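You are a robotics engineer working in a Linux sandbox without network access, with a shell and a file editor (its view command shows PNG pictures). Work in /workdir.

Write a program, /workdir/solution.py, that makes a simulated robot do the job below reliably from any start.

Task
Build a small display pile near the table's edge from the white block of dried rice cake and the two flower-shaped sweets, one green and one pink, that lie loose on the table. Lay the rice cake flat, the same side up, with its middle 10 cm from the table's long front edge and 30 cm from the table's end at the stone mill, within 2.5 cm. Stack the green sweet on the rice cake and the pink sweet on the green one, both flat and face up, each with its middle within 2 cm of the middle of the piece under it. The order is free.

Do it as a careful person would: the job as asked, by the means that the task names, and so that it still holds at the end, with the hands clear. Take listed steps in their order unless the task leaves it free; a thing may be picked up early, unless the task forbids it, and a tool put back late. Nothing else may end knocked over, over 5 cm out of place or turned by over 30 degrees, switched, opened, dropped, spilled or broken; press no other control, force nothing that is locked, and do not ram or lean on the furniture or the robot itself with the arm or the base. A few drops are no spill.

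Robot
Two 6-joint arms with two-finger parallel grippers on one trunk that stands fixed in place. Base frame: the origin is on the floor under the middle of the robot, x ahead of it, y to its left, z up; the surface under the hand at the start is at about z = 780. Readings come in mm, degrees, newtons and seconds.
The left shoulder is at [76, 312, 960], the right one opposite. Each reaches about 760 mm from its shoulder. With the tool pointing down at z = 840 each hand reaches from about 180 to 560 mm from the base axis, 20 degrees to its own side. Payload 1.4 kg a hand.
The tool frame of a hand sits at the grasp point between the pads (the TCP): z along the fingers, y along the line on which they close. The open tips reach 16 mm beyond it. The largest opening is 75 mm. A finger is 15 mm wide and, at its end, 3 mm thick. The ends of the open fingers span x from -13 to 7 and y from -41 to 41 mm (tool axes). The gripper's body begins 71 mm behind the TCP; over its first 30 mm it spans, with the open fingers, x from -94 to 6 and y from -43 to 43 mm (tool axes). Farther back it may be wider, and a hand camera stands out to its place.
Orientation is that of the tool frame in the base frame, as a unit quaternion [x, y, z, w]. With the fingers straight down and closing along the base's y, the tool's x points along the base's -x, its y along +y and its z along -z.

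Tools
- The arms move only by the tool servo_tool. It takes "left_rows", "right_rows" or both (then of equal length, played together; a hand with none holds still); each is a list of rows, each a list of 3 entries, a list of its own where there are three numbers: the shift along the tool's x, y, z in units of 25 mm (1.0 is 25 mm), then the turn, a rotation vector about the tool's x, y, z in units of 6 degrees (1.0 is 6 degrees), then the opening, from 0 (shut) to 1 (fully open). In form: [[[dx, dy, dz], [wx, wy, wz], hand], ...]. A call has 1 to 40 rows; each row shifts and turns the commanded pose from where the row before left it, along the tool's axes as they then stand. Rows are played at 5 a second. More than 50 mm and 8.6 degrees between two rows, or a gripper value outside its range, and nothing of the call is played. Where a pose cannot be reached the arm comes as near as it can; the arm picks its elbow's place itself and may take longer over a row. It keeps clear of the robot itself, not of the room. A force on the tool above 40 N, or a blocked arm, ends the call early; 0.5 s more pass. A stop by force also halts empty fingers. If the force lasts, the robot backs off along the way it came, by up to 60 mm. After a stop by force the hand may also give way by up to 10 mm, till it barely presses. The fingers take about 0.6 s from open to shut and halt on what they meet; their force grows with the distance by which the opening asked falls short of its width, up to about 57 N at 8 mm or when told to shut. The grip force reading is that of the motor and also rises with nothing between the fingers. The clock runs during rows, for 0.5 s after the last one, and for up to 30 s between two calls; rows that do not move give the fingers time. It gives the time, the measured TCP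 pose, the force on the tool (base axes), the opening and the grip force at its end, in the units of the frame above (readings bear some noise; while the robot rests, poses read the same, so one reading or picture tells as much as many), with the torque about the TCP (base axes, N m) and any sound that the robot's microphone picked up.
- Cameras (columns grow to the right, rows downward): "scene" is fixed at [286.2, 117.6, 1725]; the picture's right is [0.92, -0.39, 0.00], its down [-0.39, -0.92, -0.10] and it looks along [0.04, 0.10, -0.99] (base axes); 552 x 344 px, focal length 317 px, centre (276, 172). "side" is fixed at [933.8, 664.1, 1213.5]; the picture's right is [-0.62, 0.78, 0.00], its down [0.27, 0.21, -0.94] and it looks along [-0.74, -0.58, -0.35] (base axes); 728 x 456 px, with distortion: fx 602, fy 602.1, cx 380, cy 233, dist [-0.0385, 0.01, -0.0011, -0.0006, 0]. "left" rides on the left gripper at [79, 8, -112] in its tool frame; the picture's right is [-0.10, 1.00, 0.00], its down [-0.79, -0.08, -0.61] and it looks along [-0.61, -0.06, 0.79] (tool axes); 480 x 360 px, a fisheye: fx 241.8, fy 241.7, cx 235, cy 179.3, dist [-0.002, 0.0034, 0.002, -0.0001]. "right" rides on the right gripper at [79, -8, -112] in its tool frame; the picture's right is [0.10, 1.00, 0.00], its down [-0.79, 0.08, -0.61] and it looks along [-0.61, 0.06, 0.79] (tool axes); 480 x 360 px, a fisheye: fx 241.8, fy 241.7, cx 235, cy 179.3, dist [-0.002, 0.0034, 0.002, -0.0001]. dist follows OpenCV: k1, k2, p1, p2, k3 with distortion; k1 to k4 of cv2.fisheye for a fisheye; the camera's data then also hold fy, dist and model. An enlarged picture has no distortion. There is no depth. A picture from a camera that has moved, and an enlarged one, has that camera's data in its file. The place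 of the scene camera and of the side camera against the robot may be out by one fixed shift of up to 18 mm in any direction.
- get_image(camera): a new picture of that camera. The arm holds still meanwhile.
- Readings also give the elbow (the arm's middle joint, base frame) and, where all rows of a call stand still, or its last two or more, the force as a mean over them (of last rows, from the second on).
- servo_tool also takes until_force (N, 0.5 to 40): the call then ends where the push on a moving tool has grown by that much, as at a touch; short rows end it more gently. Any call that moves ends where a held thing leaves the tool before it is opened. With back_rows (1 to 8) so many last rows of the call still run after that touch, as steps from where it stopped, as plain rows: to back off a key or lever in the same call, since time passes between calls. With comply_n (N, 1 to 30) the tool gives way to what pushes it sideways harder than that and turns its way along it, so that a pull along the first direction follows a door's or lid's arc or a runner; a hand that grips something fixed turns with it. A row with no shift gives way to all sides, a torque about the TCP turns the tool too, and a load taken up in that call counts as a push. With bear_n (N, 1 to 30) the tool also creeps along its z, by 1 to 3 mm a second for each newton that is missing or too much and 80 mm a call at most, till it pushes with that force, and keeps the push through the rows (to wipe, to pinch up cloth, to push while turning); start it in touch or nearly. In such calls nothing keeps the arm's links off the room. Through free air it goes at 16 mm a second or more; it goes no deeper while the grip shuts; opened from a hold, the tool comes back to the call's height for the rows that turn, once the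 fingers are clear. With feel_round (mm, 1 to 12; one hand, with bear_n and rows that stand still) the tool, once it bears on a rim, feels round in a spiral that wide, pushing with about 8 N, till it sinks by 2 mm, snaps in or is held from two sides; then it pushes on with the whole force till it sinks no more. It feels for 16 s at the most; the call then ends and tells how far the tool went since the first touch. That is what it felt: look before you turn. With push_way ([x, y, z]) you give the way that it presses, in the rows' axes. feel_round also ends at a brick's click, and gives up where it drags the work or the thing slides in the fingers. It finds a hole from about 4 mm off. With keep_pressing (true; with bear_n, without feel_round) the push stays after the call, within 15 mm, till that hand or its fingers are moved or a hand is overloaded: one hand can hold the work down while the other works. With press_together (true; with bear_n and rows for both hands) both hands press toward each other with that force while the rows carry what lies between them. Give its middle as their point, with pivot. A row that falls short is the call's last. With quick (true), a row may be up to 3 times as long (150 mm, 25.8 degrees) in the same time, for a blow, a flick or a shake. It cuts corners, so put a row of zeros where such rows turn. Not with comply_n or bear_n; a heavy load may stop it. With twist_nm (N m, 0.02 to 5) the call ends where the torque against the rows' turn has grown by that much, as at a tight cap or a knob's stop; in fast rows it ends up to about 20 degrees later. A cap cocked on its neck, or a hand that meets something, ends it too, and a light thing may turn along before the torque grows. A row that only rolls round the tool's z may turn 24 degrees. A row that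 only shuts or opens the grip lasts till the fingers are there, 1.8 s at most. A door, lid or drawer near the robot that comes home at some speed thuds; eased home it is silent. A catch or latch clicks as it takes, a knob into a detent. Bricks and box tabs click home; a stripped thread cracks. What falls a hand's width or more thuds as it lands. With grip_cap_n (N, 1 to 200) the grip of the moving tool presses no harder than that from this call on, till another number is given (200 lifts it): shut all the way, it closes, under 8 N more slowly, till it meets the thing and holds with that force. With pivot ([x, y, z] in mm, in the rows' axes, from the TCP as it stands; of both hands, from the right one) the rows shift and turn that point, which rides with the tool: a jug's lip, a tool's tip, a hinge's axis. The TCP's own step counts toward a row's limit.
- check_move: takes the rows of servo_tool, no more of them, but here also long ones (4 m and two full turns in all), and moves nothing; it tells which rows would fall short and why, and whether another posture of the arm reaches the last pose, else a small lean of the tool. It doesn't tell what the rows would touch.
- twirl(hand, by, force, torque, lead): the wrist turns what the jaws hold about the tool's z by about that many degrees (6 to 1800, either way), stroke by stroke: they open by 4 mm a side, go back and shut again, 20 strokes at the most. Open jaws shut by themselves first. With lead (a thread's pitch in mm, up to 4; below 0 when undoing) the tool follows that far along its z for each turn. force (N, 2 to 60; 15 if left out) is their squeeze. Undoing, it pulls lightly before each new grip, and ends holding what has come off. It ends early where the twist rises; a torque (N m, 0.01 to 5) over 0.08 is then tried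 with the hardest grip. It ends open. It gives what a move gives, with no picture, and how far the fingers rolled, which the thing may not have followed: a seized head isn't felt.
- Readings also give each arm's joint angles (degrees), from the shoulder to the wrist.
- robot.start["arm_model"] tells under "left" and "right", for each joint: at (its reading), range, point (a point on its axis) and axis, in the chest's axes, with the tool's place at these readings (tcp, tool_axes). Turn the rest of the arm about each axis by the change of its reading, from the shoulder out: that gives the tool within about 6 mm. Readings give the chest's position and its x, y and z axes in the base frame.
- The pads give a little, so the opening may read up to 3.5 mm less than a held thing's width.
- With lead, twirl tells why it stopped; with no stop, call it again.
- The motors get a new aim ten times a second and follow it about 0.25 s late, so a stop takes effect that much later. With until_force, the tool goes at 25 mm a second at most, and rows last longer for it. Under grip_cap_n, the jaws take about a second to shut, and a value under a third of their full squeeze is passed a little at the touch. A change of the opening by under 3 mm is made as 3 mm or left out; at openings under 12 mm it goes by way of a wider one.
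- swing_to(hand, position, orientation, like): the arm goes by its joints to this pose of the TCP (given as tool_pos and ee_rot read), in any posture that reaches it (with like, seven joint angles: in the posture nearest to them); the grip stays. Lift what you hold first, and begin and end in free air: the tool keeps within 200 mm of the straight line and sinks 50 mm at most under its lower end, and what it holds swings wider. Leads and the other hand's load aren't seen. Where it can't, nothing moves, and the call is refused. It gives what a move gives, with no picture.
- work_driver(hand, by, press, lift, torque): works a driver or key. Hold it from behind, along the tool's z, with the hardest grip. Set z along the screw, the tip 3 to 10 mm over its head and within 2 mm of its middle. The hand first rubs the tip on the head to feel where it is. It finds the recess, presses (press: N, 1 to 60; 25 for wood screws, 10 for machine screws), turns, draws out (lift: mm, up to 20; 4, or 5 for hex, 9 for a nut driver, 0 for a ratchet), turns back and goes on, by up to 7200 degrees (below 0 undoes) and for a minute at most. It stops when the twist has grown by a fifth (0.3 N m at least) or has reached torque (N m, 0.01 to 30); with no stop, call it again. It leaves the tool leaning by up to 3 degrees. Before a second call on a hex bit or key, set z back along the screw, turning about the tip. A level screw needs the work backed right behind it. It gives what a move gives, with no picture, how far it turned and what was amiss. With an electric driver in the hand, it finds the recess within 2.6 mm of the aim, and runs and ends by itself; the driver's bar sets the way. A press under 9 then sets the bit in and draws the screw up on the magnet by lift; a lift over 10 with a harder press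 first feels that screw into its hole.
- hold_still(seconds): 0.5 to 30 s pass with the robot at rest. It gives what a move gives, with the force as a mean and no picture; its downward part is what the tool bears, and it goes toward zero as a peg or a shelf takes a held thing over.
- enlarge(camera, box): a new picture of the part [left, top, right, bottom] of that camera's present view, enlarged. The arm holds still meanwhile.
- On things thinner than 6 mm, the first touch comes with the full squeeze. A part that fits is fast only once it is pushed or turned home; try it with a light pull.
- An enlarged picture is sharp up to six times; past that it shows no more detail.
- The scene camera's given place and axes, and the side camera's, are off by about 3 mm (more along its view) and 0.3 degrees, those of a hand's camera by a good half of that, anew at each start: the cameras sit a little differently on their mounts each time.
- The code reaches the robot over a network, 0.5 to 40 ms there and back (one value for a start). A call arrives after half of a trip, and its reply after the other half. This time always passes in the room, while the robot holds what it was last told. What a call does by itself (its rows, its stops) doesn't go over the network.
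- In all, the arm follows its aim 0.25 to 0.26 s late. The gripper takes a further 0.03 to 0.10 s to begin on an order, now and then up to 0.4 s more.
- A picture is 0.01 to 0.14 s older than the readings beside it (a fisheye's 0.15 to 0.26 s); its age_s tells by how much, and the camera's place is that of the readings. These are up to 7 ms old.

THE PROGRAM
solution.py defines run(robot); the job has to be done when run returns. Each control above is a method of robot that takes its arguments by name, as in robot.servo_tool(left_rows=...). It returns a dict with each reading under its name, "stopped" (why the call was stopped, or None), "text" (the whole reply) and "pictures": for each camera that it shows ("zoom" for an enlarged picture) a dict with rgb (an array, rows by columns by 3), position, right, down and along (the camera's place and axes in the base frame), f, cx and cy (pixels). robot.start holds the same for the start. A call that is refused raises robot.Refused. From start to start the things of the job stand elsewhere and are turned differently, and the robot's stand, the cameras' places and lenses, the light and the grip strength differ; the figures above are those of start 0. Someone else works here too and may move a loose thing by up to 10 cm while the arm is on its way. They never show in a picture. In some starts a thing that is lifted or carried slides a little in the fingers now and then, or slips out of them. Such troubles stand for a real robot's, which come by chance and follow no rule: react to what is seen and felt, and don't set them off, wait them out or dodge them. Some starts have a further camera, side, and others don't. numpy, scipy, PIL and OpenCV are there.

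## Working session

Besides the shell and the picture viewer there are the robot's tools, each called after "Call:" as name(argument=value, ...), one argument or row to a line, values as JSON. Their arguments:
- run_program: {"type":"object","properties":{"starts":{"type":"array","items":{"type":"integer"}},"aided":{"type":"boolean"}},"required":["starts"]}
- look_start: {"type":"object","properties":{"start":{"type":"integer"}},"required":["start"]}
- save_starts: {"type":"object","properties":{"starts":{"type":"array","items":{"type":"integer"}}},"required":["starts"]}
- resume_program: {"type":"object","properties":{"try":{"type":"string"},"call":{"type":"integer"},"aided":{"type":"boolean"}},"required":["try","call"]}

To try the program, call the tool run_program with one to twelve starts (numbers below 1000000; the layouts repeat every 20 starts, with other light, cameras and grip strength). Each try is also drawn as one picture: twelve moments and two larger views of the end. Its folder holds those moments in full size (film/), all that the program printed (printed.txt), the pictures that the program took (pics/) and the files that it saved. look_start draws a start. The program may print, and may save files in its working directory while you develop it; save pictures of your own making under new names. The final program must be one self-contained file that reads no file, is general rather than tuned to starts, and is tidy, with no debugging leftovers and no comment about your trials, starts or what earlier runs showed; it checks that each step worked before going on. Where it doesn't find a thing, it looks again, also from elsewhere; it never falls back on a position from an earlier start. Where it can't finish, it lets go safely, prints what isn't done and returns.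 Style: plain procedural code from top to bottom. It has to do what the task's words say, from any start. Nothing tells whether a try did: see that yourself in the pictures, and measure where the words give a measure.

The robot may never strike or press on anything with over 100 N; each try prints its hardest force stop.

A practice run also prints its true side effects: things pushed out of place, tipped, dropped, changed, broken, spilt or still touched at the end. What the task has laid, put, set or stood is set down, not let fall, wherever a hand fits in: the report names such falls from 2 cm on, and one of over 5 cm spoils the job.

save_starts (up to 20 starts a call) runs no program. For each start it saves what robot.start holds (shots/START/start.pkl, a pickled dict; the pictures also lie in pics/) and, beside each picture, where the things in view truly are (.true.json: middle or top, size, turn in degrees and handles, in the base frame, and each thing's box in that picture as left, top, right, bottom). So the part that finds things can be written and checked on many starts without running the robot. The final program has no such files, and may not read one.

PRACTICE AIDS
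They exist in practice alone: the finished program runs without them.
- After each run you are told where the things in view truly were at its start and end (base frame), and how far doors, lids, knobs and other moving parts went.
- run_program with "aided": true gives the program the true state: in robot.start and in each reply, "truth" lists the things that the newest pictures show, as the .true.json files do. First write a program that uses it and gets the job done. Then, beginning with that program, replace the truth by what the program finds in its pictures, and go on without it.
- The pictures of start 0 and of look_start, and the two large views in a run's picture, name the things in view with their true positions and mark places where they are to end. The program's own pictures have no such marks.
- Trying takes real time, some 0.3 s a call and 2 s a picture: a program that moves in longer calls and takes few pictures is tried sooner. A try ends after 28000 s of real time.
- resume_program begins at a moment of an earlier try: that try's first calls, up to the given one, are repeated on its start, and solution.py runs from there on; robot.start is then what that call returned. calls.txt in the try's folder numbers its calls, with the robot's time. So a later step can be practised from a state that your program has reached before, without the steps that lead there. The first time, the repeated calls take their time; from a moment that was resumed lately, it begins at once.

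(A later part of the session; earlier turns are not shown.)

```bash
cd /workdir; sed -n 1,400p dev/main.py
```

```text
"""Pile a rice cake, a green sweet and a pink sweet near the table's front edge.

The scene camera maps the table and the pieces. A hand's camera then guides each grasp and each
setting down, since the arm's readings are only good to some centimetres. After every move the
table is mapped anew, and the next step follows from what is seen. Units: mm and degrees.

A piece is a dict with its name, its foot (the middle of its underside) and its axes.
"""
import cv2
import numpy as np
from numpy.linalg import norm
from scipy.optimize import least_squares
from scipy.spatial.transform import Rotation

TABLE_Z = 780.0
FROM_FRONT, FROM_END = 100.0, 300.0
WORK_MIDDLE, WORK_RADIUS = np.array([400.0, 40.0, TABLE_Z]), 380.0
UP = np.array([0.0, 0.0, 1.0])

HEIGHT = {"cake": 15.0, "green": 12.0, "pink": 12.0}
BEVEL = {"cake": 2.0, "green": 1.3, "pink": 1.3}
SYMMETRY = {"cake": 180.0, "green": 72.0, "pink": 72.0}
COLOUR = {"cake": (0.1, 0.24), "green": (0.0, 0.58), "pink": (0.33, 0.2)}  # log(R/G), log(G/B)
CAKE_HALF = np.array([30.0, 20.0])
PETAL_AT, PETAL_RADIUS, DOT_RADIUS = 9.3, 7.2, 3.5

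SIDE = {"left": 1, "right": -1}
PINCH = np.array([-0.5, 0.0, 11.0])  # where the pads meet a flat piece, in the tool frame
TIP = np.array([7.0, 0.0, 16.0])  # the lowest corner of a leaning finger
TIP_GAP = 2.7  # between that corner and what a piece lies on
FULL_OPENING = 75.0
GRIP_N = {"cake": 3.0, "green": 4.0, "pink": 4.0}  # the cake dents easily


# Geometry

def turn(vector):
    return Rotation.from_rotvec(vector, degrees=True).as_matrix()


def turn_of(matrix):
    return Rotation.from_matrix(matrix).as_rotvec(degrees=True)


def unit(angles):
    a = np.radians(angles)
    return np.stack([np.cos(a), np.sin(a), 0 * a], -1)


def heading(vector):
    return np.degrees(np.arctan2(vector[1], vector[0]))


def wrapped(angle, period=360.0):
    return (angle + period / 2) % period - period / 2


def on_level(eye, rays, z):
    return eye + rays * (z - eye[2]) / rays[..., 2:]


def pointing(yaw, tilt):
    """Tool axes with the fingers down, their tips leaning by tilt toward the heading yaw."""
    return turn(UP * yaw) @ turn([0, -tilt, 0]) @ np.diag([-1.0, 1.0, -1.0])


def drawn_back(point, axes, height):
    """The pose that lies back along the fingers from a point, at a height above it."""
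    return point + axes[:, 2] * height / axes[2, 2], axes


def plan_grid(centre, half, step, z):
    """A square of points on a level plane; rows run along x, columns along y."""
    ticks = np.arange(-half, half + step / 2, step)
    x, y = np.meshgrid(centre[0] + ticks, centre[1] + ticks, indexing="ij")
    return np.dstack([x, y, np.full_like(x, z)])


def top_of(piece):
    return piece["foot"] + piece["axes"][:, 2] * HEIGHT[piece["name"]]


def is_raised(piece):
    return piece["foot"][2] > TABLE_Z + 8


def apart(point, other):
    return norm((point - other)[:2])


def distance_to(piece, points):
    """How far points lie outside a piece's rim, seen from above."""
    local = np.abs((points - piece["foot"]) @ piece["axes"])[..., :2]
    if piece["name"] == "cake":
        return norm(np.maximum(local - CAKE_HALF, 0), axis=-1)
    return np.maximum(norm(local, axis=-1) - PETAL_AT - PETAL_RADIUS, 0)


# Pictures

def make_view(picture):
    view = dict(picture)
    u, _, v = np.linalg.svd(np.array([picture["right"], picture["down"], picture["along"]], float).T)
    view["axes"] = u @ v
    view["position"] = np.array(picture["position"], float)
    log = np.log(cv2.GaussianBlur(picture["rgb"].astype(np.float32), (0, 0), 0.8) + 10)
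    view["tint"] = np.dstack([log[..., 0] - log[..., 1], log[..., 1] - log[..., 2], 0.25 * log.mean(2)])
    return view


def project(view, points):
    c = (points - view["position"]) @ view["axes"]
    r = np.hypot(c[..., 0], c[..., 1]) + 1e-9
    k = view.get("dist", np.zeros(4))
    if view.get("model") == "fisheye":
        a = np.arctan2(r, c[..., 2])
        a = a * (1 + k[0] * a**2 + k[1] * a**4 + k[2] * a**6 + k[3] * a**8)
    else:
        a = np.minimum(r / np.maximum(c[..., 2], 1e-3), 2.0)
        a = a * (1 + k[0] * a**2 + k[1] * a**4)
    return c[..., :2] * (a / r)[..., None] * [view["f"], view.get("fy", view["f"])] + [view["cx"], view["cy"]]


def sample(image, pixels):
    grid = (pixels - 0.5).astype(np.float32).reshape(-1, pixels.shape[-2], 2)
    out = cv2.remap(image, grid, None, cv2.INTER_LINEAR, borderMode=cv2.BORDER_REPLICATE)
    return out.reshape(pixels.shape[:-1] + image.shape[2:])


def in_picture(view, pixels):
    return np.all((pixels > 2) & (pixels < np.array(view["rgb"].shape[1::-1]) - 2), -1)


def whole_view(rig, camera):
    return make_view(rig["robot"].get_image(camera=camera)["pictures"][camera])


def enlarged_view(rig, camera, centre, radius):
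    """A new picture of what lies within a radius of a point."""
    lens = dict(rig["lenses"][camera])
    if camera in SIDE:
        pinch, axes = tool_pose(rig, camera)
        lens["position"], lens["axes"] = pinch + axes @ lens["position"], axes @ lens["axes"]
    size = np.array(lens["rgb"].shape[1::-1])
    half = np.clip(lens["f"] * np.arctan2(radius, norm(centre - lens["position"])), 32, size.min() / 2)
    middle = np.clip(project(lens, centre), half, size - half)
    box = [int(edge) for edge in np.r_[middle - half, middle + half]]
    return make_view(rig["robot"].enlarge(camera=camera, box=box)["pictures"]["zoom"])


# Finding the pieces

def outline(name):
    """Points and outward normals round a piece, in its own frame."""
    if name == "cake":
        points, normals = [], []
        for side in range(4):
            out, half = CAKE_HALF[side % 2], int(CAKE_HALF[1 - side % 2] - BEVEL[name])
            along = np.linspace(-half, half, half + 1)[:, None]
            points.append(unit(90.0 * side) * out + unit(90.0 * side + 90) * along)
            normals.append(unit(90.0 * side) + 0 * along)
        return np.vstack(points), np.vstack(normals)
    petals = np.repeat(np.arange(5) * 72.0, 17)
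    normals = unit(petals + np.tile(np.linspace(-72, 72, 17), 5))
    return unit(petals) * PETAL_AT + normals * PETAL_RADIUS, normals


def edges(name, eye):
    """Points and directions of the edges of a piece that show from a point given in its frame."""
    points, normals = outline(name)
    sight = eye - points
    facing = np.degrees(np.arctan2(np.sum(normals * sight, 1), sight[:, 2]))
    slope = np.radians(np.where(facing < 0, -facing, np.minimum(45, 4 * facing)))[:, None]
    top = points + UP * HEIGHT[name] + BEVEL[name] * (normals * (np.cos(slope) - 1) + UP * (np.sin(slope) - 1))
    bottom = points + 0.3 * BEVEL[name] * (UP - normals)
    rims = [(top, normals), (bottom[facing > 8], normals[facing > 8])]
    if name != "cake":
        ring = unit(np.arange(0, 360, 24.0))
        rims.append((ring * DOT_RADIUS + UP * (HEIGHT[name] + 0.5), ring))
    return np.vstack([rim[0] for rim in rims]), np.cross(UP, np.vstack([rim[1] for rim in rims]))


def candidates(view, name, foot, reach, step, count):
    """Likely poses of a piece within reach of a place, from its outline and colour in a plan view."""
    grid = plan_grid(foot, reach + 45, step, foot[2] + HEIGHT[name])
    pixels = project(view, grid)
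    blur = max(0.3, 0.5 * step * view["f"] / norm(foot - view["position"]))
    plan = sample(cv2.GaussianBlur(view["tint"], (0, 0), blur), pixels)
    gx, gy = np.gradient(plan, step, axis=(0, 1))
    xx, yy, xy = (gx * gx).sum(2), (gy * gy).sum(2), (gx * gy).sum(2)
    weight = in_picture(view, pixels) / (xx + yy + 0.025**2)
    fields = [cv2.GaussianBlur((f * weight).astype(np.float32), (0, 0), 0.8 / step) for f in (xx - yy, 2 * xy)]
    half = int(50 / step)
    eye = view["position"] - foot
    best, best_yaw = np.full(grid.shape[:2], -1.0), np.zeros(grid.shape[:2])
    for yaw in np.arange(0, SYMMETRY[name], 6.0):
        spin = turn(UP * yaw)
        points, directions = edges(name, eye @ spin)
        points, d = on_level(eye, points @ spin.T - eye, HEIGHT[name]), directions @ spin.T
        cells = np.clip(np.round(points[:, :2] / step).astype(int), -half, half) + half
        score = 0
        for field, w in zip(fields, (d[:, 1]**2 - d[:, 0]**2, -2 * d[:, 0] * d[:, 1])):
            kernel = np.zeros((2 * half + 1, 2 * half + 1), np.float32)
            np.add.at(kernel, tuple(cells.T), w / len(w))
            score = score + cv2.filter2D(field, -1, kernel, borderType=cv2.BORDER_CONSTANT)
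        best_yaw[score > best] = yaw
        best = np.maximum(best, score)
    best -= norm(cv2.GaussianBlur(plan, (0, 0), 4 / step)[..., :2] - COLOUR[name], axis=2)
    best[(norm(grid[..., :2] - foot[:2], axis=2) > reach) | ~in_picture(view, pixels)] = -9
    found = []
    for _ in range(count):
        cell = np.unravel_index(best.argmax(), best.shape)
        found.append({"name": name, "foot": grid[cell] - UP * HEIGHT[name], "axes": turn(UP * best_yaw[cell])})
        best[norm(grid - grid[cell], axis=2) < max(4, reach / 12)] = -9
    return found


def edge_shifts(view, tint, pixels, normals, span, scale):
    """How far along its normal the nearest strong edge lies from each pixel, and the trust in it."""
    offsets = np.linspace(-1.5 * span, 1.5 * span, 31)
    lines = pixels[:, None] + offsets[:, None] * normals[:, None]
    changes = [norm(sample(tint, lines + 0.7 * way[:, None]) - sample(tint, lines - 0.7 * way[:, None]), axis=2)
               for way in (normals, normals[:, ::-1] * [1, -1])]
    strength = np.maximum(changes[0] - changes[1], 0)
    peak = (strength * np.exp(-0.5 * (offsets / span)**2)).argmax(1)
    near = strength**2 * (np.abs(offsets - offsets[peak, None]) <= max(1.0, 0.3 * scale)) + 1e-12
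    contrast = strength[np.arange(len(peak)), peak]
    trust = contrast**2 / (contrast**2 + 0.02**2) * in_picture(view, pixels)
    return (near * offsets).sum(1) / near.sum(1), trust


def fit_piece(view, guess, lean, rise):
    """Pull a piece onto the edges in a picture; lean and rise say how far it may tilt and change height."""
    name, foot, axes = guess["name"], guess["foot"], guess["axes"]
    scale = view["f"] / norm(foot - view["position"])
    tint = cv2.GaussianBlur(view["tint"], (0, 0), max(0.3, 0.15 * scale))
    prior = np.diag([0.02, 0.02, 1 / rise, 1 / lean, 1 / lean, 0.05])**2
    for width in (3.0, 2.5, 2.0, 1.5, 1.2, 1.0, 0.8, 0.6, 0.6):
        points, directions = edges(name, (view["position"] - foot) @ axes)
        arms = points @ axes.T
        pixels = project(view, foot + arms)
        along = project(view, foot + arms + 0.1 * directions @ axes.T) - pixels
        normals = along[:, ::-1] * [1, -1] / norm(along, axis=1, keepdims=True)
        span = max(1.2, width * scale)
        shifts, trust = edge_shifts(view, tint, pixels, normals, span, scale)
        moves = list(np.eye(3)) + [np.radians(np.cross(axis, arms)) for axis in np.eye(3)]
        slopes = 10 * np.stack([((project(view, foot + arms + 0.1 * m) - pixels) * normals).sum(1) for m in moves], 1)
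        back = np.r_[0, 0, guess["foot"][2] - foot[2], np.degrees(np.cross(axes[:, 2], guess["axes"][:, 2]))[:2], 0]
        step = np.zeros(6)
        for sharpness in (0.8, 0.8, 0.5, 0.5):
            weights = trust / (1 + ((shifts - slopes @ step) / (span * sharpness))**2)**2 / (1 + 0.5 * width * scale)**2
            step = np.linalg.solve(slopes.T @ (slopes * weights[:, None]) + prior,
                                   slopes.T @ (weights * shifts) + prior @ back)
        foot, axes = foot + step[:3], turn(step[3:]) @ axes
    support = np.mean(trust * np.exp(-0.5 * ((shifts - slopes @ step) / max(0.6, 0.35 * scale))**2))
    face = outline(name)[0] * (0.9 if name == "cake" else 0.65) + UP * HEIGHT[name]
    colour = np.median(sample(view["tint"], project(view, foot + face @ axes.T)), 0)[:2]
    return {"name": name, "foot": foot, "axes": axes, "support": support, "off_colour": norm(colour - COLOUR[name])}


def find_in(view, name, foot, reach, lean=4.0, rise=15.0):
    """The piece within reach of a place in a picture, or None."""
    fits = [fit_piece(view, guess, lean, rise) for guess in candidates(view, name, foot, reach, 0.7, 4)]
    fits = [fit for fit in fits if fit["support"] > 0.5 and fit["off_colour"] < 0.33]
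    return max(fits, key=lambda fit: fit["support"], default=None)


def look_for(rig, camera, name, foot, reach):
    """The piece within reach of a place, from a new enlarged picture, or None."""
    view = enlarged_view(rig, camera, foot + UP * HEIGHT[name] / 2, reach + (42 if name == "cake" else 26))
    return find_in(view, name, foot, reach, *((0.3, 0.3) if camera == "scene" else ()))


def search(rig, camera, view, name):
    """Look closely at the likely places in a whole picture till the piece is found."""
    for guess in candidates(view, name, WORK_MIDDLE, WORK_RADIUS, 1.5, 6):
        piece = look_for(rig, camera, name, guess["foot"], 25)
        if piece:
            return piece
    return None


def search_by_hand(rig, name):
    """Look for a piece from above with each hand's camera."""
    for hand, x in (("right", 330), ("left", 330), ("right", 440), ("left", 440)):
        move(rig, hand, np.array([x, SIDE[hand] * 130, TABLE_Z + 170]), pointing(-SIDE[hand] * 15, 0), FULL_OPENING)
        piece = search(rig, hand, whole_view(rig, hand), name)
        park(rig, hand)
        if piece:
            return dict(piece, foot=piece["foot"] * [1, 1, 0] + UP * TABLE_Z, axes=turn(UP * heading(piece["axes"][:, 0])))
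    return None


def survey(rig):
    """A picture from the scene camera and the pieces in it; a sweet seen over the cake is put at its level."""
    view = whole_view(rig, "scene")
    pieces = {}
    for name in ("cake", "pink", "green"):
        covered = name == "green" and "pink" in rig["seated"] and "pink" in pieces and is_raised(pieces["pink"])
        piece = None if covered else search(rig, "scene", view, name)
        if not piece and name == "cake":
            piece = search_by_hand(rig, name)
        if piece and name != "cake" and "cake" in pieces:
            level = HEIGHT["cake"] + HEIGHT["green"] * (name == "pink" and "green" in rig["seated"])
            top = on_level(view["position"], top_of(piece) - view["position"], TABLE_Z + level + HEIGHT[name])
            if distance_to(pieces["cake"], top) < 6:
                piece["foot"] = top - UP * HEIGHT[name]
        if piece:
            pieces[name] = piece
    return view, pieces


# Measuring the table

def wood_at(view, points):
    """Which of the points show bare wood, and which are in the picture at all."""
    warmth = view["rgb"][..., 0].astype(np.float32) - view["rgb"][..., 2]
    pixels = project(view, points)
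    seen = in_picture(view, pixels)
    return seen & (sample(warmth, pixels) > 0.45 * np.percentile(warmth, 90)), seen


def table_edge(view, axis, farthest):
    """Points on the straight border where the table begins along x (axis 0) or along y (axis 1)."""
    grid = plan_grid([400, -150], 500, 2.0, TABLE_Z)
    wood, seen = wood_at(view, grid)
    labels = cv2.connectedComponents(wood.astype(np.uint8), connectivity=4)[1]
    table = labels == np.bincount(labels[wood], minlength=1).argmax()
    if axis:
        grid, table, seen = grid.swapaxes(0, 1), table.T, seen.T
    first, lanes = table.argmax(0), np.arange(len(grid))
    points = grid[first, lanes] - np.eye(3)[axis]
    points = points[(first > 5) & seen[first - 5, lanes] & (points[:, 0] < farthest)]
    best = points[:0]
    for slope in np.arange(-0.25, 0.25, 0.005) if len(points) else ():
        offsets = points[:, axis] - slope * points[:, 1 - axis]
        close = np.abs(offsets[:, None] - offsets) < 2.0
        best = max(best, points[close[close.sum(1).argmax()]], key=len)
    return best if len(best) >= 40 else None


def end_by_hand(rig, inward, along, front, pieces):
    """Where the table ends along its front edge, from the right hand's camera.

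    The front edge and the pieces, whose places are mapped, tell where that camera truly is.
    """
    ends, weights = [], []
    for x, y, yaw in ((70, -200, 10), (50, -150, 0), (60, -250, 20), (90, -220, 0)):
        move(rig, "right", np.array([front + x, y, TABLE_Z + 190]), pointing(yaw, 0), 0)
        view = whole_view(rig, "right")
        eye, front_points, end_points = view["position"], table_edge(view, 0, front + 80), table_edge(view, 1, front + 220)
        pairs = [(look_for(rig, "right", name, piece["foot"], 60), piece) for name, piece in pieces.items()]
        pairs = [(top_of(seen), top_of(mapped)) for seen, mapped in pairs if seen]
        if front_points is None or end_points is None or not pairs:
            continue

        def misses(p):
            def place(points, z):
                return on_level(eye + p[:3], (points - eye) @ turn(p[3:6]).T, z)
            return np.concatenate([p[:6] / [20, 20, 8, 5, 5, 5],
                                   (place(front_points, TABLE_Z) @ inward - front) * 2 / len(front_points)**0.5,
                                   (place(end_points, TABLE_Z) @ along - p[6]) * 2 / len(end_points)**0.5]
                                  + [place(seen, mapped[2]) - mapped for seen, mapped in pairs])

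        fit = least_squares(misses, np.r_[np.zeros(6), end_points[:, 1].mean()])
        if fit.cost < 15:
            ends.append(fit.x[6])
            weights.append(1 / np.linalg.inv(fit.jac.T @ fit.jac)[6, 6])
    park(rig, "right")
    return np.average(ends, weights=weights) if ends else None


def find_goal(rig, view, pieces):
    """The place for the cake's middle in the scene camera's map, or None."""
    front_points = table_edge(view, 0, 650)
    if front_points is None:
        return None
    inward = unit(-np.degrees(np.arctan(np.polyfit(front_points[:, 1], front_points[:, 0], 1)[0])))
    along = np.cross(UP, inward)
    front = np.mean(front_points @ inward)
    end_points = table_edge(view, 1, front + 340)
    if end_points is not None and np.std(end_points @ along) < 2:
        end = np.mean(end_points @ along)
    else:
        end = end_by_hand(rig, inward, along, front, pieces)
    return None if end is None else inward * (front + FROM_FRONT) + along * (end + FROM_END) + UP * TABLE_Z


# Moving the arms

def tool_pose(rig, hand):
    """The pinch point and the tool's axes, as read."""
    axes = Rotation.from_quat(rig["read"][hand + "_ee_rot"]).as_matrix()
    return np.array(rig["read"][hand + "_tool_pos"]) + axes @ PINCH, axes


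def rows_between(start, end, opening, stride, swing_step):
    """Rows that lead straight from one pose (pinch point, axes) to another."""
    shift = (end[0] - end[1] @ PINCH) - (start[0] - start[1] @ PINCH)
    swing = turn_of(start[1].T @ end[1])
```

```bash
cd /workdir; sed -n 400,780p dev/main.py
```

```text
    swing = turn_of(start[1].T @ end[1])
    count = int(min(34, max(norm(shift) / stride, norm(swing) / swing_step))) + 1
    return [[(shift @ start[1] @ turn(swing * i / count) / count / 25).tolist(), (swing / count / 6).tolist(),
             float(opening / FULL_OPENING)] for i in range(count)]


def move(rig, hand, pinch, axes, opening, stride=35.0, rest=1, **options):
    """Go straight to a pose. The way is taken from the readings, so a repeat makes up for the arm's lag."""
    rows = rows_between(tool_pose(rig, hand), (pinch, axes), opening, stride, 7.0)
    rows += [[[0, 0, 0], [0, 0, 0], rows[-1][2]]] * rest
    rig["read"] = rig["robot"].servo_tool(**{hand + "_rows": rows}, **options)
    return not rig["read"]["stopped"] and norm(tool_pose(rig, hand)[0] - pinch) < 30


def set_fingers(rig, hand, opening, **options):
    move(rig, hand, *tool_pose(rig, hand), opening, rest=5, **options)


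def rise_to(rig, hand, z, opening):
    """Go straight up till the pinch point is at a height."""
    for _ in range(3):
        pinch, axes = tool_pose(rig, hand)
        if pinch[2] > z - 4:
            break
        if not move(rig, hand, pinch + UP * (z - pinch[2]), axes, opening, stride=20.0):
            return False
    return True


def park(rig, hand):
    """Take an empty hand up and out of the scene camera's view."""
    opening = np.clip(rig["read"][hand + "_gripper_width"], 0, FULL_OPENING)
    rise_to(rig, hand, TABLE_Z + 65, opening)
    pinch, axes = tool_pose(rig, hand)
    if pinch[2] < TABLE_Z + 130:
        outward = azimuth(rig, hand, pinch)
        move(rig, hand, *drawn_back(pinch, pointing(outward, np.degrees(np.arccos(-axes[2, 2]))), 85), opening)
    place = np.array([280.0, SIDE[hand] * 520.0, TABLE_Z + 210])
    move(rig, hand, place, pointing(SIDE[hand] * 45, 0), FULL_OPENING, stride=45.0)


# Choosing a hand and a grasp

def azimuth(rig, hand, point):
    return heading(point - rig["robot"].start["arm_model"][hand]["point"][0])


def joint_margin(rig, hand, pinch, axes):
    """How far the joints stay from their stops and the elbow from stretched or folded; below 0 if out of reach."""
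    start = rig["robot"].start
    model = {key: np.array(value, float) for key, value in start["arm_model"][hand].items()}
    target = pinch - axes @ PINCH - start["chest position"]
    angles = np.array([model["axis"][0, 2] * azimuth(rig, hand, pinch), 40, 0, 80, 50, 90, 0])
    for _ in range(12):
        spin, tool, joints = np.eye(3), np.zeros(3), []
        for point, axis, change in zip(model["point"], model["axis"], angles - model["at"]):
            point, axis = spin @ point + tool, spin @ axis
            joints.append((point, axis))
            swing = turn(axis * change)
            spin, tool = swing @ spin, swing @ (tool - point) + point
        tool = spin @ model["tcp"] + tool
        miss = np.r_[target - tool, turn_of(axes @ model["tool_axes"] @ spin.T)]
        if norm(miss) < 2:
            margins = np.minimum(angles - model["range"][:, 0], model["range"][:, 1] - angles)
            return min(np.delete(margins, 2).min(), (angles[3] - 30) / 2, 158 - angles[3])
        points, ways = np.array(joints).swapaxes(0, 1)
        step = np.linalg.lstsq(np.hstack([np.radians(np.cross(ways, tool - points)), ways]).T, miss, rcond=None)[0]
        angles = angles + step / max(1, np.abs(step).max() / 25)
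    return -1


def posture_cost(rig, hand, foot, yaw, tilt):
    """How awkward it is to work at a place with this hand, heading and tilt."""
    outward = azimuth(rig, hand, foot)
    margin = min(joint_margin(rig, hand, foot + spare, pointing(yaw, tilt)) for spare in (UP * 10, UP * 45 + unit(outward) * 18))
    return np.inf if margin < 0 else max(0, 14 - margin)**2 / 20 + ((yaw - outward) / 45)**2


def way_in(rig, plan, foot):
    """The two poses by which a hand comes to look at a piece."""
    return [drawn_back(foot, pointing(azimuth(rig, plan["hand"], foot), plan["tilt"]), 135),
            drawn_back(foot, pointing(plan["yaw"], plan["tilt"]), 80)]


def clears_body(rig, plan, foot, target):
    """Whether the robot lets the arm work at both places, with some room to spare toward its body."""
    hand, tilt, spare = plan["hand"], plan["tilt"], np.array([-22.0, 0.0, 10.0])
    poses = [tool_pose(rig, hand), *way_in(rig, plan, foot),
             (foot + spare, pointing(plan["yaw"], tilt)), (target + spare, pointing(plan["place_yaw"], tilt))]
    rows = [row for start, end in zip(poses, poses[1:]) for row in rows_between(start, end, FULL_OPENING, 300, 60)]
    return not any("fall short" in key for key in rig["robot"].check_move(**{hand + "_rows": rows}))


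def grip_width(piece, axes):
    if piece["name"] != "cake":
        return 2 * (PETAL_AT + PETAL_RADIUS) - 2
    return 2 * CAKE_HALF[np.abs(axes[:, 1] @ piece["axes"][:, :2]).argmax()]


def opening_for(width):
    return min(FULL_OPENING, width + 22)


def crowding_cost(view, piece, others, yaw):
    """How near the open fingers come to other things when they go down round a piece."""
    width = grip_width(piece, pointing(yaw, 0))
    sideways = np.array([width / 2 + 7, opening_for(width) / 2 + 4])
    points = np.array([piece["foot"] + unit(yaw) * x + unit(yaw + 90) * y
                       for x in (-8, 0, 8) for y in np.r_[sideways, -sideways]])
    beside = [other for other in others if top_of(other)[2] > piece["foot"][2] + 4]
    gap = min((distance_to(other, points).min() for other in beside), default=np.inf)
    return max(0, 12 - gap)**2 / 4 + 6 * np.mean(~wood_at(view, points)[0]) * (not is_raised(piece))


def plan_carry(rig, view, piece, others, target):
    """The best hand, tilt and headings for taking a piece to a target, or None if no hand can."""
    plans = []
    grasp_step = 90.0 if piece["name"] == "cake" else 36.0
    for hand in SIDE:
        here, there = azimuth(rig, hand, piece["foot"]), azimuth(rig, hand, target)
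        yaws = here + wrapped(heading(piece["axes"][:, 0]) + np.arange(0, 360, grasp_step) - here)
        for tilt in (5, 15, 22, 30, 38, 45):
            place_cost, place_yaw = min((posture_cost(rig, hand, target, yaw, tilt) + abs(yaw) / 90, yaw)
                                        for yaw in (there, there / 2, 0.0))
            for yaw in yaws[np.abs(yaws - here) < 95] if place_cost < np.inf else ():
                failures = sum(1 + (tilt == old["tilt"]) + (abs(yaw - old["yaw"]) < 18)
                               for old in rig["failed"][piece["name"]] if old["hand"] == hand)
                cost = (place_cost + posture_cost(rig, hand, piece["foot"], yaw, tilt) + ((tilt - 15) / 8)**2 + failures
                        + crowding_cost(view, piece, others, yaw) + 4 * (grip_width(piece, pointing(yaw, 0)) > 50))
                plans.append({"cost": cost, "hand": hand, "tilt": tilt, "yaw": yaw, "place_yaw": place_yaw})
    for plan in sorted(plans, key=lambda plan: plan["cost"]):
        if plan["cost"] < np.inf and clears_body(rig, plan, piece["foot"], target):
            return plan
    return None


def free_spot(view, pieces, goal):
    """Bare table between the arms, away from the pieces and from the goal."""
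    spots = plan_grid([goal[0] + 15, 0], 180, 15.0, TABLE_Z).reshape(-1, 3)
    spots = spots[np.abs(spots[:, 0] - goal[0] - 15) < 65]
    ring = np.vstack([unit(np.arange(0, 360, 30.0)) * radius for radius in (20, 45)])
    room = np.min([distance_to(piece, spots) for piece in pieces.values()] + [norm(spots - goal, axis=1) - 50], axis=0)
    cost = (norm(spots[:, :2] - [370, 0], axis=1) + 8 * np.maximum(0, 60 - room)
            + 300 * np.mean(~wood_at(view, spots[:, None] + ring)[0], axis=1))
    return spots[cost.argmin()]


# Picking up and setting down

def grasp_pose(piece, tilt, near):
    """The pinch point and tool axes that grasp a piece, turned as little as possible from the axes near."""
    step = 90 if piece["name"] == "cake" else 36
    axes = max((piece["axes"] @ pointing(yaw, tilt) for yaw in range(0, 360, step)), key=lambda a: np.sum(a * near))
    up = piece["axes"][:, 2]
    return piece["foot"] + up * (TIP_GAP - up @ axes @ (TIP - PINCH)), axes


def reach_round(rig, plan, mapped, opening):
    """Bring the open fingers round a mapped piece. Gives the piece as the hand sees it, or None if that failed."""
    hand, name, tilt = plan["hand"], mapped["name"], plan["tilt"]
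    for pinch, axes in way_in(rig, plan, mapped["foot"]):
        move(rig, hand, pinch, axes, opening, stride=40.0)
    piece = look_for(rig, hand, name, mapped["foot"], 55)
    if not piece:
        return None
    # The arm's frame and the map disagree a little; a greater difference means that the piece was moved.
    last_drift, rig["drift"][hand] = rig["drift"][hand], piece["foot"] - mapped["foot"]
    if min(apart(rig["drift"][hand], last_drift), apart(piece["foot"], mapped["foot"])) > 35:
        return None
    pinch, axes = grasp_pose(piece, tilt, tool_pose(rig, hand)[1])
    for gap in (40, 16, 0, 0, 0, 0):
        aim = drawn_back(pinch + piece["axes"][:, 2] * min(gap, 16), axes, max(gap - 16, 0))
        if not move(rig, hand, *aim, opening, stride=12.0 if gap else 5.0):
            return None
        piece = look_for(rig, hand, name, piece["foot"], 14)
        if not piece:
            return None
        pinch, axes = grasp_pose(piece, tilt, axes)
        miss = np.abs(pointing(0, tilt) @ axes.T @ (tool_pose(rig, hand)[0] - pinch))
        if np.all(miss < [3.5, 4.5, 1.7]):
            break
    return piece if np.all(miss < [7, 8, 4]) else None


def holding(rig, hand, width):
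    return 0.7 * width < rig["read"][hand + "_gripper_width"] < width + 5


def held_piece(rig, hand, view, grip):
    """The piece in the fingers as a picture shows it; grip is that piece in the tool's frame and is updated."""
    pinch, axes = tool_pose(rig, hand)
    fits = [fit_piece(view, dict(grip, foot=pinch + axes @ (grip["foot"] + [slide, 0, 0]), axes=axes @ grip["axes"]), 8, 5)
            for slide in (0, -5, 5, -10, 10)]
    best = max(fits, key=lambda fit: fit["support"])
    if best["support"] > 0.5:
        grip.update(foot=(best["foot"] - pinch) @ axes, axes=axes.T @ best["axes"])
    return dict(best, foot=pinch + axes @ grip["foot"], axes=axes @ grip["axes"])


def lower(rig, hand, up, depth):
    """Go down in small steps till the held piece bears lightly on something, or by a depth at the most."""
    start, forces = tool_pose(rig, hand)[0], []
    for _ in range(int(depth) + 6):
        pinch, axes = tool_pose(rig, hand)
        remaining = depth - (start - pinch) @ up
        if remaining < 0.5 or not move(rig, hand, pinch - up * min(2.0, remaining + 0.5), axes, 0, rest=3):
            break
        forces.append(rig["read"][hand + "_wrist_force"][2])
        print("   low", round(depth - (start - tool_pose(rig, hand)[0]) @ up, 1), forces[-1])
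        if forces[-1] > min(6.0, np.median(forces[:-2] or [2.0]) + 2.2):
            break


def bring_over(rig, plan, grip, width, seat, below):
    """Carry the held piece low over the table to just above a seat, found anew on the piece below if there is one.

    Gives the seat, the upward direction there and the gap that is left, or None if that failed.
    """
    hand = plan["hand"]
    pinch, axes = tool_pose(rig, hand)
    foot = pinch + axes @ grip["foot"]
    hover = max(seat[2] + (22 if below else 30), foot[2] + 18)
    if not rise_to(rig, hand, pinch[2] + hover - foot[2], 0) or not holding(rig, hand, width):
        return None
    axes = turn(UP * wrapped(plan["place_yaw"] - plan["yaw"])) @ axes
    up = axes @ grip["axes"][:, 2]
    if not move(rig, hand, np.r_[seat[:2], hover] - axes @ grip["foot"], axes, 0, stride=20.0):
        return None
    for gap, reach in ((14, 40), (5, 12)) if below else ((18, 0),):
        if not holding(rig, hand, width):
            return None
        pinch, axes = tool_pose(rig, hand)
        view = enlarged_view(rig, hand, (seat + pinch) / 2, reach + 45)
        held = held_piece(rig, hand, view, grip)
        base = find_in(view, below, seat - up * HEIGHT[below], reach) if below else None
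        if base:
            seat, up = top_of(base), base["axes"][:, 2]
        elif below and gap > 10:
            return None
        axes = turn(np.degrees(np.cross(held["axes"][:, 2], up))) @ axes
        if not move(rig, hand, seat + up * gap - axes @ grip["foot"], axes, 0, stride=8.0):
            return None
    pinch, axes = tool_pose(rig, hand)
    return seat, up, (pinch + axes @ grip["foot"] - seat) @ up


def well_seated(rig, hand, name, seat, up, opening):
    """Lift the open hand off a piece and see whether that lies flat on its seat."""
    rise_to(rig, hand, seat[2] + 45, opening)
    piece = look_for(rig, hand, name, seat, 14)
    return bool(piece) and apart(piece["foot"], seat) < 8 and abs((piece["foot"] - seat) @ up) < 5 and (
        piece["axes"][:, 2] @ up > np.cos(np.radians(8)))


def carry(rig, plan, mapped, target, below):
    """Take a piece to a mapped target and let go of it there; where that fails, put it back. Tells if it worked."""
    hand, name = plan["hand"], mapped["name"]
    width = grip_width(mapped, pointing(plan["yaw"], 0))
    opening = opening_for(width)
    piece = reach_round(rig, plan, mapped, opening)
    if not piece:
        return False
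    set_fingers(rig, hand, 0, grip_cap_n=GRIP_N[name])
    if not holding(rig, hand, width):
        set_fingers(rig, hand, opening)
        return False
    rig["seated"].discard(name)
    pinch, axes = tool_pose(rig, hand)
    squeeze = np.diag([1, min(1, (rig["read"][hand + "_gripper_width"] + 1) / width), 1])
    grip = {"name": name, "foot": (piece["foot"] - pinch) @ axes * [1, 0, 1], "axes": squeeze @ axes.T @ piece["axes"]}
    over = bring_over(rig, plan, grip, width, target + rig["drift"][hand], below)
    if not holding(rig, hand, width):
        return False
    if over:
        seat, up, gap = over
        lower(rig, hand, up, gap + (1 if below else 25))
    else:
        rise_to(rig, hand, max(pinch[2] + 25, target[2] + 35), 0)
        move(rig, hand, np.r_[pinch[:2], tool_pose(rig, hand)[0][2]], axes, 0, stride=20.0)
        lower(rig, hand, UP, tool_pose(rig, hand)[0][2] - pinch[2] + 2)
    set_fingers(rig, hand, opening)
    if over and below and well_seated(rig, hand, name, seat, up, opening):
        rig["seated"].add(name)
    return bool(over)


# The job

def next_step(rig, pieces, goal):
    """The piece to move next, its target (None for any free spot) and the piece to set it on; None when all is done."""
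    cake, green, pink = (pieces.get(name) for name in ("cake", "green", "pink"))
    stacked = [sweet for sweet in (pink, green) if sweet and is_raised(sweet)]
    cake_placed = apart(cake["foot"], goal) < (18 if stacked else min(16, 7 + 3 * rig["cake_moves"]))
    if stacked:
        top = stacked[0]
        sound = cake_placed and top["name"] in rig["seated"] and apart(top["foot"], cake["foot"]) < 12
        if top is pink:
            return None if sound and "green" in rig["seated"] else ("pink", None, None)
        if sound:
            return "pink", top_of(green), "green"
        return ("green", top_of(cake), "cake") if cake_placed else ("green", None, None)
    if cake_placed:
        return "green", top_of(cake), "cake"
    for sweet in (pink, green):
        if sweet and apart(sweet["foot"], goal) < 75:
            return sweet["name"], None, None
    return "cake", goal, None


def take_step(rig, view, pieces, goal, name, target, below):
    """Move a piece to its target, by way of a free spot if no one hand reaches both places well."""
    piece, others = pieces[name], [other for key, other in pieces.items() if key != name]
    plan = None if target is None else plan_carry(rig, view, piece, others, target)
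    if not plan or plan["cost"] > 14:
        spot = free_spot(view, pieces, goal)
        relay = plan_carry(rig, view, piece, others, spot)
        if relay and (not plan or relay["cost"] < plan["cost"] - 6):
            plan, target, below = relay, spot, None
    if not plan:
        return False
    if carry(rig, plan, piece, target, below):
        rig["cake_moves"] += target is goal
    else:
        rig["failed"][name].append(plan)
    park(rig, plan["hand"])
    return True


def run(robot):
    rig = {"robot": robot, "read": robot.start, "seated": set(), "cake_moves": 0,
           "drift": {hand: np.zeros(3) for hand in SIDE}, "failed": {name: [] for name in HEIGHT},
           "lenses": {camera: make_view(robot.start["pictures"][camera]) for camera in ("scene", *SIDE)}}
    for hand in SIDE:
        pinch, axes = tool_pose(rig, hand)
        lens = rig["lenses"][hand]
        lens["position"], lens["axes"] = (lens["position"] - pinch) @ axes, axes.T @ lens["axes"]
    for hand in SIDE:
        park(rig, hand)

    goal, setbacks = None, []
    for _ in range(24):
        if len(setbacks) == 3:
            break
        view, pieces = survey(rig)
        goal = find_goal(rig, view, pieces) if goal is None else goal
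        if goal is None or "cake" not in pieces:
            setbacks.append("the table's edges weren't found" if goal is None else "the rice cake wasn't found")
            continue
        step = next_step(rig, pieces, goal)
        if step is None:
            print("The pile is built.")
            return
        name = step[0]
        piece = pieces.get(name) or search_by_hand(rig, name)
        if not piece:
            setbacks.append(f"the {name} sweet wasn't found")
        elif not take_step(rig, view, dict(pieces, **{name: piece}), goal, *step):
            setbacks.append(f"no hand reaches the {name} piece")
    print("The pile isn't finished:", setbacks[-1] if setbacks else "the pieces didn't stay where they were put")
```

```bash
cd /workdir; ls runs; cat dev/show.py; cat dev/score.py; python dev/score.py 006; grep -n "well_seated" runs/006_start10/dbg.txt | head -20
```

```text
002_start0
003_start0
003_start1
003_start10
003_start11
003_start12
003_start15
003_start17
003_start19
003_start2
003_start3
003_start5
003_start8
004_start1
004_start10
004_start5
005_start20
005_start21
005_start22
005_start23
005_start24
005_start26
005_start27
005_start29
006_start0
006_start10
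006_start12
006_start14
006_start2
006_start3
006_start5
006_start8
import sys,re
t=open(f'/workdir/runs/{sys.argv[1]}/dbg.txt').read().split('\n')
a=int(sys.argv[2]) if len(sys.argv)>2 else 0; b=int(sys.argv[3]) if len(sys.argv)>3 else 9999
n=0;last=None
for l in t:
    m=re.match(r'#(\d+)',l)
    if m: n=int(m.group(1))
    if not a<=n<=b: continue
    if ' enlarge ' in l or ' get_image ' in l:
        cam=re.search(r"camera': '(\w)",l).group(1)
        tr=re.findall(r"\('(\w)[^']*', array\(\[([^\]]*)\]\), (-?\d+)\)",l)
        s=' '.join(f"{x}({re.sub(r'[ .]','',p)};{y})" for x,p,y in tr)
        l=f"#{n} pic {cam} "+(s if s!=last else '');last=s
    print(re.sub(r' +',' ',l).replace(', ',',')[:170])
import sys,re,glob,numpy as np
for d in sorted(glob.glob(f'/workdir/runs/{sys.argv[1]}_start*'),key=lambda d:int(d.split('start')[1])):
    t=open(d+'/dbg.txt').read()
    L=t.split('\n')
    steps=[]
    for l in L:
        if '> next_step' in l: steps.append(l.split('next_step ')[1][:60].split(',')[0].strip('[')+('*' if 'None, None' in l and '[' not in l.split('next_step [')[-1] else ''))
        if '> plan_carry {' in l:
            m=re.search(r"cost': ([\d.]+), 'hand': '(\w).*'tilt': (\d+)",l);steps[-1]+=f':{m.group(2)}{m.group(3)}'
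        if '> reach_round None' in l: steps[-1]+='!R'
        if '> bring_over None' in l: steps[-1]+='!B'
        if '> well_seated False' in l: steps[-1]+='!S'
        if '> carry False' in l: steps[-1]+='!'
        if 'end_by_hand' in l: steps.append('EBH')
    flags=set(re.findall(r"heard: \w+|short by|Traceback",t))|set(m[:50] for m in re.findall(r"j\[[^\]]*\] ([a-z][^\[\n]*)",t))
    print(d.split('start')[1],' '.join(steps),flags or '')
0 cake:l22 cake:l22!R! cake:r15 green:r22 pink:l22 None 
2 cake:r15 cake:r15 green:r22 pink:r15 None 
3 cake:l22 green:l30 pink:l22 None 
5 cake:r15 cake:r15!R! cake:r22 green:r15!S green:r15 pink:r15 None 
8 cake:l15!B! cake:r15 green:l15 pink:r15 None {'stopped in row 7 (left hand): the held thing left '}
10 EBH cake:l15 green:r15!S green:r15!S green:r15!S green*:l15 cake:l15 green:r15!S green:r15!S green:r15!S green*:l15 cake:l15 green:r15!S green:r15!S green:r15!S green*:l15 cake:l15 green:r15 pink:r15!B! pink:l22!B! pink:l15 None {'stopped in row 4 (right hand): the held thing left', 'stopped in row 7 (left hand): the held thing left '}
12 cake:l22 cake:l22 green:r30 pink:r15 None 
14 cake:l30!R! cake:r22 green:r22 pink:r15 None 
159:  > well_seated False
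220:  > well_seated False
281:  > well_seated False
468:  > well_seated False
527:  > well_seated False
588:  > well_seated False
789:  > well_seated False
846:  > well_seated False
907:  > well_seated False
1118:  > well_seated True
1245:  > well_seated True
```

```bash
cd /workdir; python dev/show.py 006_start10 62 125
```

```text
#62 t66.5 l rows16 [278.2 516.3 998.8] F[-3.5,-3.7,-1.4] w75.0 g0.2 j[-45,18,0,80,82,89,-1] 
#63 pic s d(328,-112,787;-57) p(375,-5,786;86) p(248,20,786;172)
#64 pic s 
 > find_in cake [ 331.7 -118. 780. ] up[0. 0.] yaw123 s0.89 c0.16
#65 pic s 
 > find_in pink [253.2 14.1 780. ] up[ 0. -0.] yaw29 s0.93 c0.02
#66 pic s 
 > find_in green [378.8 -11.7 780. ] up[-0. -0.] yaw14 s0.91 c0.07
 > next_step [green,[ 331.7 -118. 795. ],cake]
#67 check_move {'right_rows': [[[5.857459480978902,7.791340535282914,1.5184159360752423],[-0.9714432494641243,-1.0053361483029688,-7.22772778234743],1.0],[[-0.86010540730
 > plan_carry {'cost': 0.4,'hand': 'right','tilt': 15.0,'yaw': 50.4,'place_yaw': 16.9}
#68 t72.4 r rows14 [346.6 -33.1 925.1] F[-3.9,-3.5,-1.8] w52.6 g0.1 j[43,22,0,90,53,90,1] 
#69 t73.5 r rows3 [365.8 -29.3 876.6] F[-2.6,-2.5,1.5] w52.6 g0.0 j[42,28,0,92,44,88,-9] 
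#70 pic r 
 > find_in green [370.4 9.7 783.3] up[-1. -5.3] yaw12 s0.88 c0.10
#71 t75.3 r rows5 [362.5 -8.6 841.6] F[-2.0,-2.7,1.6] w52.6 g0.0 j[43,30,0,98,33,86,-5] 
#72 pic r 
 > find_in green [368.4 9.6 782.7] up[-0.7 -6.1] yaw13 s0.84 c0.10
#73 t76.8 r rows4 [365. 0.6 815.8] F[-2.6,-2.7,1.0] w52.6 g0.0 j[43,34,0,98,28,84,-5] 
#74 pic r 
 > find_in green [368.2 7.5 782.5] up[-0.8 -6.2] yaw13 s0.83 c0.15
#75 t78.3 r rows4 [368.3 6.4 804.6] F[0.9,-0.3,1.7] w52.6 g0.1 j[43,36,0,99,24,84,-5] 
#76 pic r 
 > find_in green [367.9 6.7 782. ] up[-0.4 -6.3] yaw13 s0.82 c0.15
#77 t79.6 r rows3 [366.4 4. 802.1] F[-0.7,0.5,2.0] w52.6 g0.3 j[43,36,0,99,25,84,-5] 
#78 pic r 
 > find_in green [368.4 6.3 781.9] up[-0.4 -6.2] yaw13 s0.82 c0.16
 > reach_round green [368.4 6.3 781.9] up[-0.4 -6.2] yaw13 s0.82 c0.16
#79 t82.9 r rows6 [366.9 3.4 801.8] F[-0.8,-1.2,2.1] w31.4 g5.0 j[43,36,0,99,25,85,-5] 
#80 t84.1 r rows3 [362.1 -1.7 826.1] F[-0.3,-0.5,-1.5] w31.4 g5.4 j[43,34,0,96,32,85,-5] 
#81 t85.0 r rows2 [362.1 -1.5 840.7] F[0.2,0.4,-1.3] w31.4 g5.5 j[43,32,0,95,35,85,-5] 
#82 t87.0 r rows7 [319.6 -95.5 844.4] F[3.8,1.8,-0.8] w31.4 g5.3 j[37,11,0,125,23,94,21] 
#83 pic r d(328,-112,787;-57) p(325,-102,829;54) p(248,20,786;172)
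 > held_piece green [323.2 -92.6 823.6] up[-2.1 -5.8] yaw-19 s0.78 c0.17
 > find_in cake [325.7 -99.2 781.2] up[-3.5 -5.1] yaw121 s0.82 c0.04
#84 t88.6 r rows4 [ 321.3 -103.4 833. ] F[1.4,1.4,1.0] w31.4 g5.1 j[37,11,0,128,19,95,20] 
#85 pic r d(328,-112,787;-57) p(327,-110,818;53) p(248,20,786;172)
 > held_piece green [ 325. -100.7 813.1] up[-5.1 -5. ] yaw-21 s0.82 c0.17
 > find_in cake [326.5 -99.3 781. ] up[-4.2 -5.5] yaw121 s0.72 c0.07
#86 t90.1 r rows3 [ 323.2 -103.1 823.6] F[0.1,0.8,0.9] w31.4 g5.1 j[36,13,0,129,16,94,20] 
 > bring_over [[ 325.4 -100.7 795.9],[-0.1 -0.1 1. ],7.647292093906588]
#87 t91.4 r rows4 [ 323.5 -102.8 822.3] F[-0.4,1.1,2.2] w31.4 g5.1 j[36,13,0,129,16,94,20] 
 low 7.3 2.2
#88 t92.8 r rows4 [ 323.9 -102.8 820.5] F[-0.6,0.2,1.6] w31.4 g5.4 j[36,13,0,129,16,94,20] 
 low 5.5 1.6
#89 t94.1 r rows4 [ 324.4 -102.4 817.5] F[0.1,0.8,1.7] w31.4 g5.4 j[36,14,0,129,15,94,20] 
 low 2.4 1.7
#90 t95.5 r rows4 [ 324.5 -102.2 816.1] F[0.0,1.2,2.0] w31.4 g5.3 j[36,14,0,130,14,94,20] 
 low 1.0 2.0
#91 t96.8 r rows4 [ 324.5 -102.3 815.8] F[0.4,-0.2,2.5] w31.4 g4.9 j[36,14,0,130,14,94,20] 
 low 0.7 2.5
#92 t98.2 r rows4 [ 324.6 -102.5 815.4] F[0.1,0.7,3.3] w31.4 g5.2 j[36,14,0,130,14,94,20] 
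 low 0.4 3.3
#93 t100.1 r rows6 [ 325.6 -102.5 815.1] F[-0.6,-0.1,3.1] w53.5 g0.1 j[36,14,0,130,14,94,20] 
#94 t101.3 r rows3 [ 321.9 -105.9 840.7] F[-0.8,1.2,-1.9] w53.5 g0.1 j[36,10,0,127,21,94,20] 
#95 t102.2 r rows2 [ 321.5 -106.2 850.9] F[-0.1,0.0,-2.1] w53.5 g0.0 j[36,9,0,126,24,94,20] 
#96 pic r d(326,-105,787;-57) p(330,-102,801;53) p(248,20,786;172)
 > find_in green [327.7 -90.3 797.9] up[-1.7 -4.9] yaw51 s0.76 c0.15
 > well_seated False
 > carry True
#97 t103.3 r rows2 [ 321.8 -106.1 854.3] F[0.3,0.0,-2.8] w53.5 g0.1 j[36,9,0,126,25,94,20] 
#98 t104.7 r rows4 [ 296.9 -126.6 939.7] F[-0.6,-0.3,-1.3] w53.5 g0.1 j[36,-4,0,118,45,90,0] 
#99 t107.8 r rows13 [ 282.8 -517.1 1001.5] F[-1.2,1.3,-1.3] w75.0 g0.1 j[-45,19,0,78,83,89,0] 
#100 pic s 
#101 pic s 
 > find_in cake [ 330.1 -111. 780. ] up[0. 0.] yaw123 s0.85 c0.15
#102 pic s 
 > find_in pink [253.2 14.1 780. ] up[ 0. -0.] yaw29 s0.93 c0.02
#103 pic s 
 > find_in green [ 335.9 -106.5 780. ] up[ 0. -0.] yaw53 s0.81 c0.10
 > next_step [green,[ 330.1 -111. 795. ],cake]
#104 check_move {'right_rows': [[[5.117447684955314,5.768802953218702,1.2962747335478548],[-0.8093746390733793,-0.9732228186143316,-6.558891969215709],1.0],[[0.4680492433
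 > plan_carry {'cost': 0.5,'hand': 'right','tilt': 15.0,'yaw': 52.5,'place_yaw': 17.5}
#105 t113.5 r rows13 [ 301.8 -133.8 941.8] F[-1.1,-1.2,0.5] w54.0 g0.0 j[34,1,0,111,53,90,0] 
#106 t114.8 r rows4 [ 320.7 -127.3 889.1] F[-2.9,0.1,2.1] w54.0 g0.1 j[34,8,0,117,41,85,-18] 
#107 pic r 
 > find_in green [327.3 -87.1 795.2] up[-1.7 -5.1] yaw50 s0.86 c0.13
#108 t116.5 r rows5 [ 320. -101.9 855.2] F[0.1,0.5,1.4] w54.0 g0.0 j[36,10,0,122,28,84,-13] 
#109 pic r 
 > find_in green [323.9 -88.8 797. ] up[-1.2 -4.6] yaw51 s0.77 c0.14
#110 t117.8 r rows3 [320.4 -93.7 832.3] F[0.9,-0.7,1.9] w54.0 g0.1 j[37,15,0,123,23,84,-13] 
#111 pic r 
 > find_in green [323.4 -90.5 796. ] up[-1.5 -4.7] yaw51 s0.77 c0.16
#112 t119.5 r rows5 [321.7 -93.5 815.9] F[0.0,0.4,1.8] w54.0 g0.0 j[37,17,0,124,20,84,-13] 
#113 pic r d(326,-105,787;-57) p(330,-102,801;52) p(248,20,786;172)
 > find_in green [324. -92. 795.6] up[-1.2 -5.1] yaw51 s0.78 c0.17
 > reach_round green [324. -92. 795.6] up[-1.2 -5.1] yaw51 s0.78 c0.17
#114 t123.0 r rows6 [320.7 -93.1 815. ] F[-1.0,-0.7,2.4] w31.3 g6.7 j[37,18,0,124,20,83,-13] 
#115 t124.2 r rows3 [316.9 -95.9 828. ] F[-2.6,-1.5,-1.3] w31.3 g7.6 j[37,16,0,123,25,83,-13] 
#116 t125.6 r rows2 [317.4 -95.7 836.7] F[0.7,0.1,-1.4] w31.6 g4.3 j[37,15,0,122,26,83,-13] 
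#117 t127.6 r rows7 [323.6 -90.2 838.4] F[0.0,-0.9,-0.4] w31.6 g3.7 j[38,14,0,122,24,95,22] 
#118 pic r d(326,-105,787;-57) p(330,-100,824;19) p(248,20,786;172)
 > held_piece green [326.2 -88.3 817.4] up[-3.2 -3.6] yaw18 s0.79 c0.18
 > find_in cake [323. -90.5 780.2] up[-3.4 -5.5] yaw121 s0.77 c0.06
#119 t129.1 r rows3 [318.7 -94.6 830.3] F[3.0,2.6,-0.6] w31.6 g4.0 j[38,13,0,126,21,94,22] 
#120 pic r d(326,-105,787;-57) p(325,-102,815;19) p(248,20,786;172)
 > held_piece green [321.8 -92.3 810.2] up[-4.5 -6.1] yaw17 s0.81 c0.18
 > find_in cake [324.7 -92.5 780.6] up[-4. -5.6] yaw121 s0.69 c0.06
#121 t130.4 r rows3 [321.4 -96.2 824.8] F[-0.4,-0.6,1.0] w31.6 g3.3 j[37,14,0,127,19,94,21] 
 > bring_over [[323.7 -94. 795.5],[-0.1 -0.1 1. ],9.103837717308721]
#122 t131.8 r rows4 [321.6 -95.4 824.5] F[-0.9,0.0,1.1] w31.6 g4.0 j[37,14,0,127,19,94,21] 
 low 9.7 1.1
#123 t133.2 r rows4 [321.9 -95.4 822.6] F[-0.8,0.4,2.1] w31.6 g4.6 j[37,14,0,127,18,94,21] 
 low 7.8 2.1
#124 t134.5 r rows4 [322.1 -94.9 821. ] F[-0.4,-1.0,1.9] w31.6 g3.6 j[37,15,0,127,18,94,21] 
 low 6.2 1.9
#125 t135.8 r rows4 [322.2 -95.1 819.2] F[-0.4,0.5,1.6] w31.6 g3.5 j[37,15,0,127,17,94,21] 
 low 4.4 1.6
```

```bash
cd /workdir; ls runs/006_start10 | head -20; cat runs/006_start10/printed.txt | head -20; ls runs/006_start10/film | head -20; ls shots | head -30
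```

```text
calls.txt
dbg.txt
film
film.png
fits.pkl
pics
printed.txt
solution.py
1255 lines; The pile is built.
00_0s.png
01_47s.png
02_90s.png
03_150s.png
04_225s.png
05_323s.png
06_424s.png
07_506s.png
08_575s.png
09_676s.png
10_771s.png
11_868s.png
0
1
10
11
12
13
14
15
16
17
18
19
2
3
4
5
6
7
8
9
```

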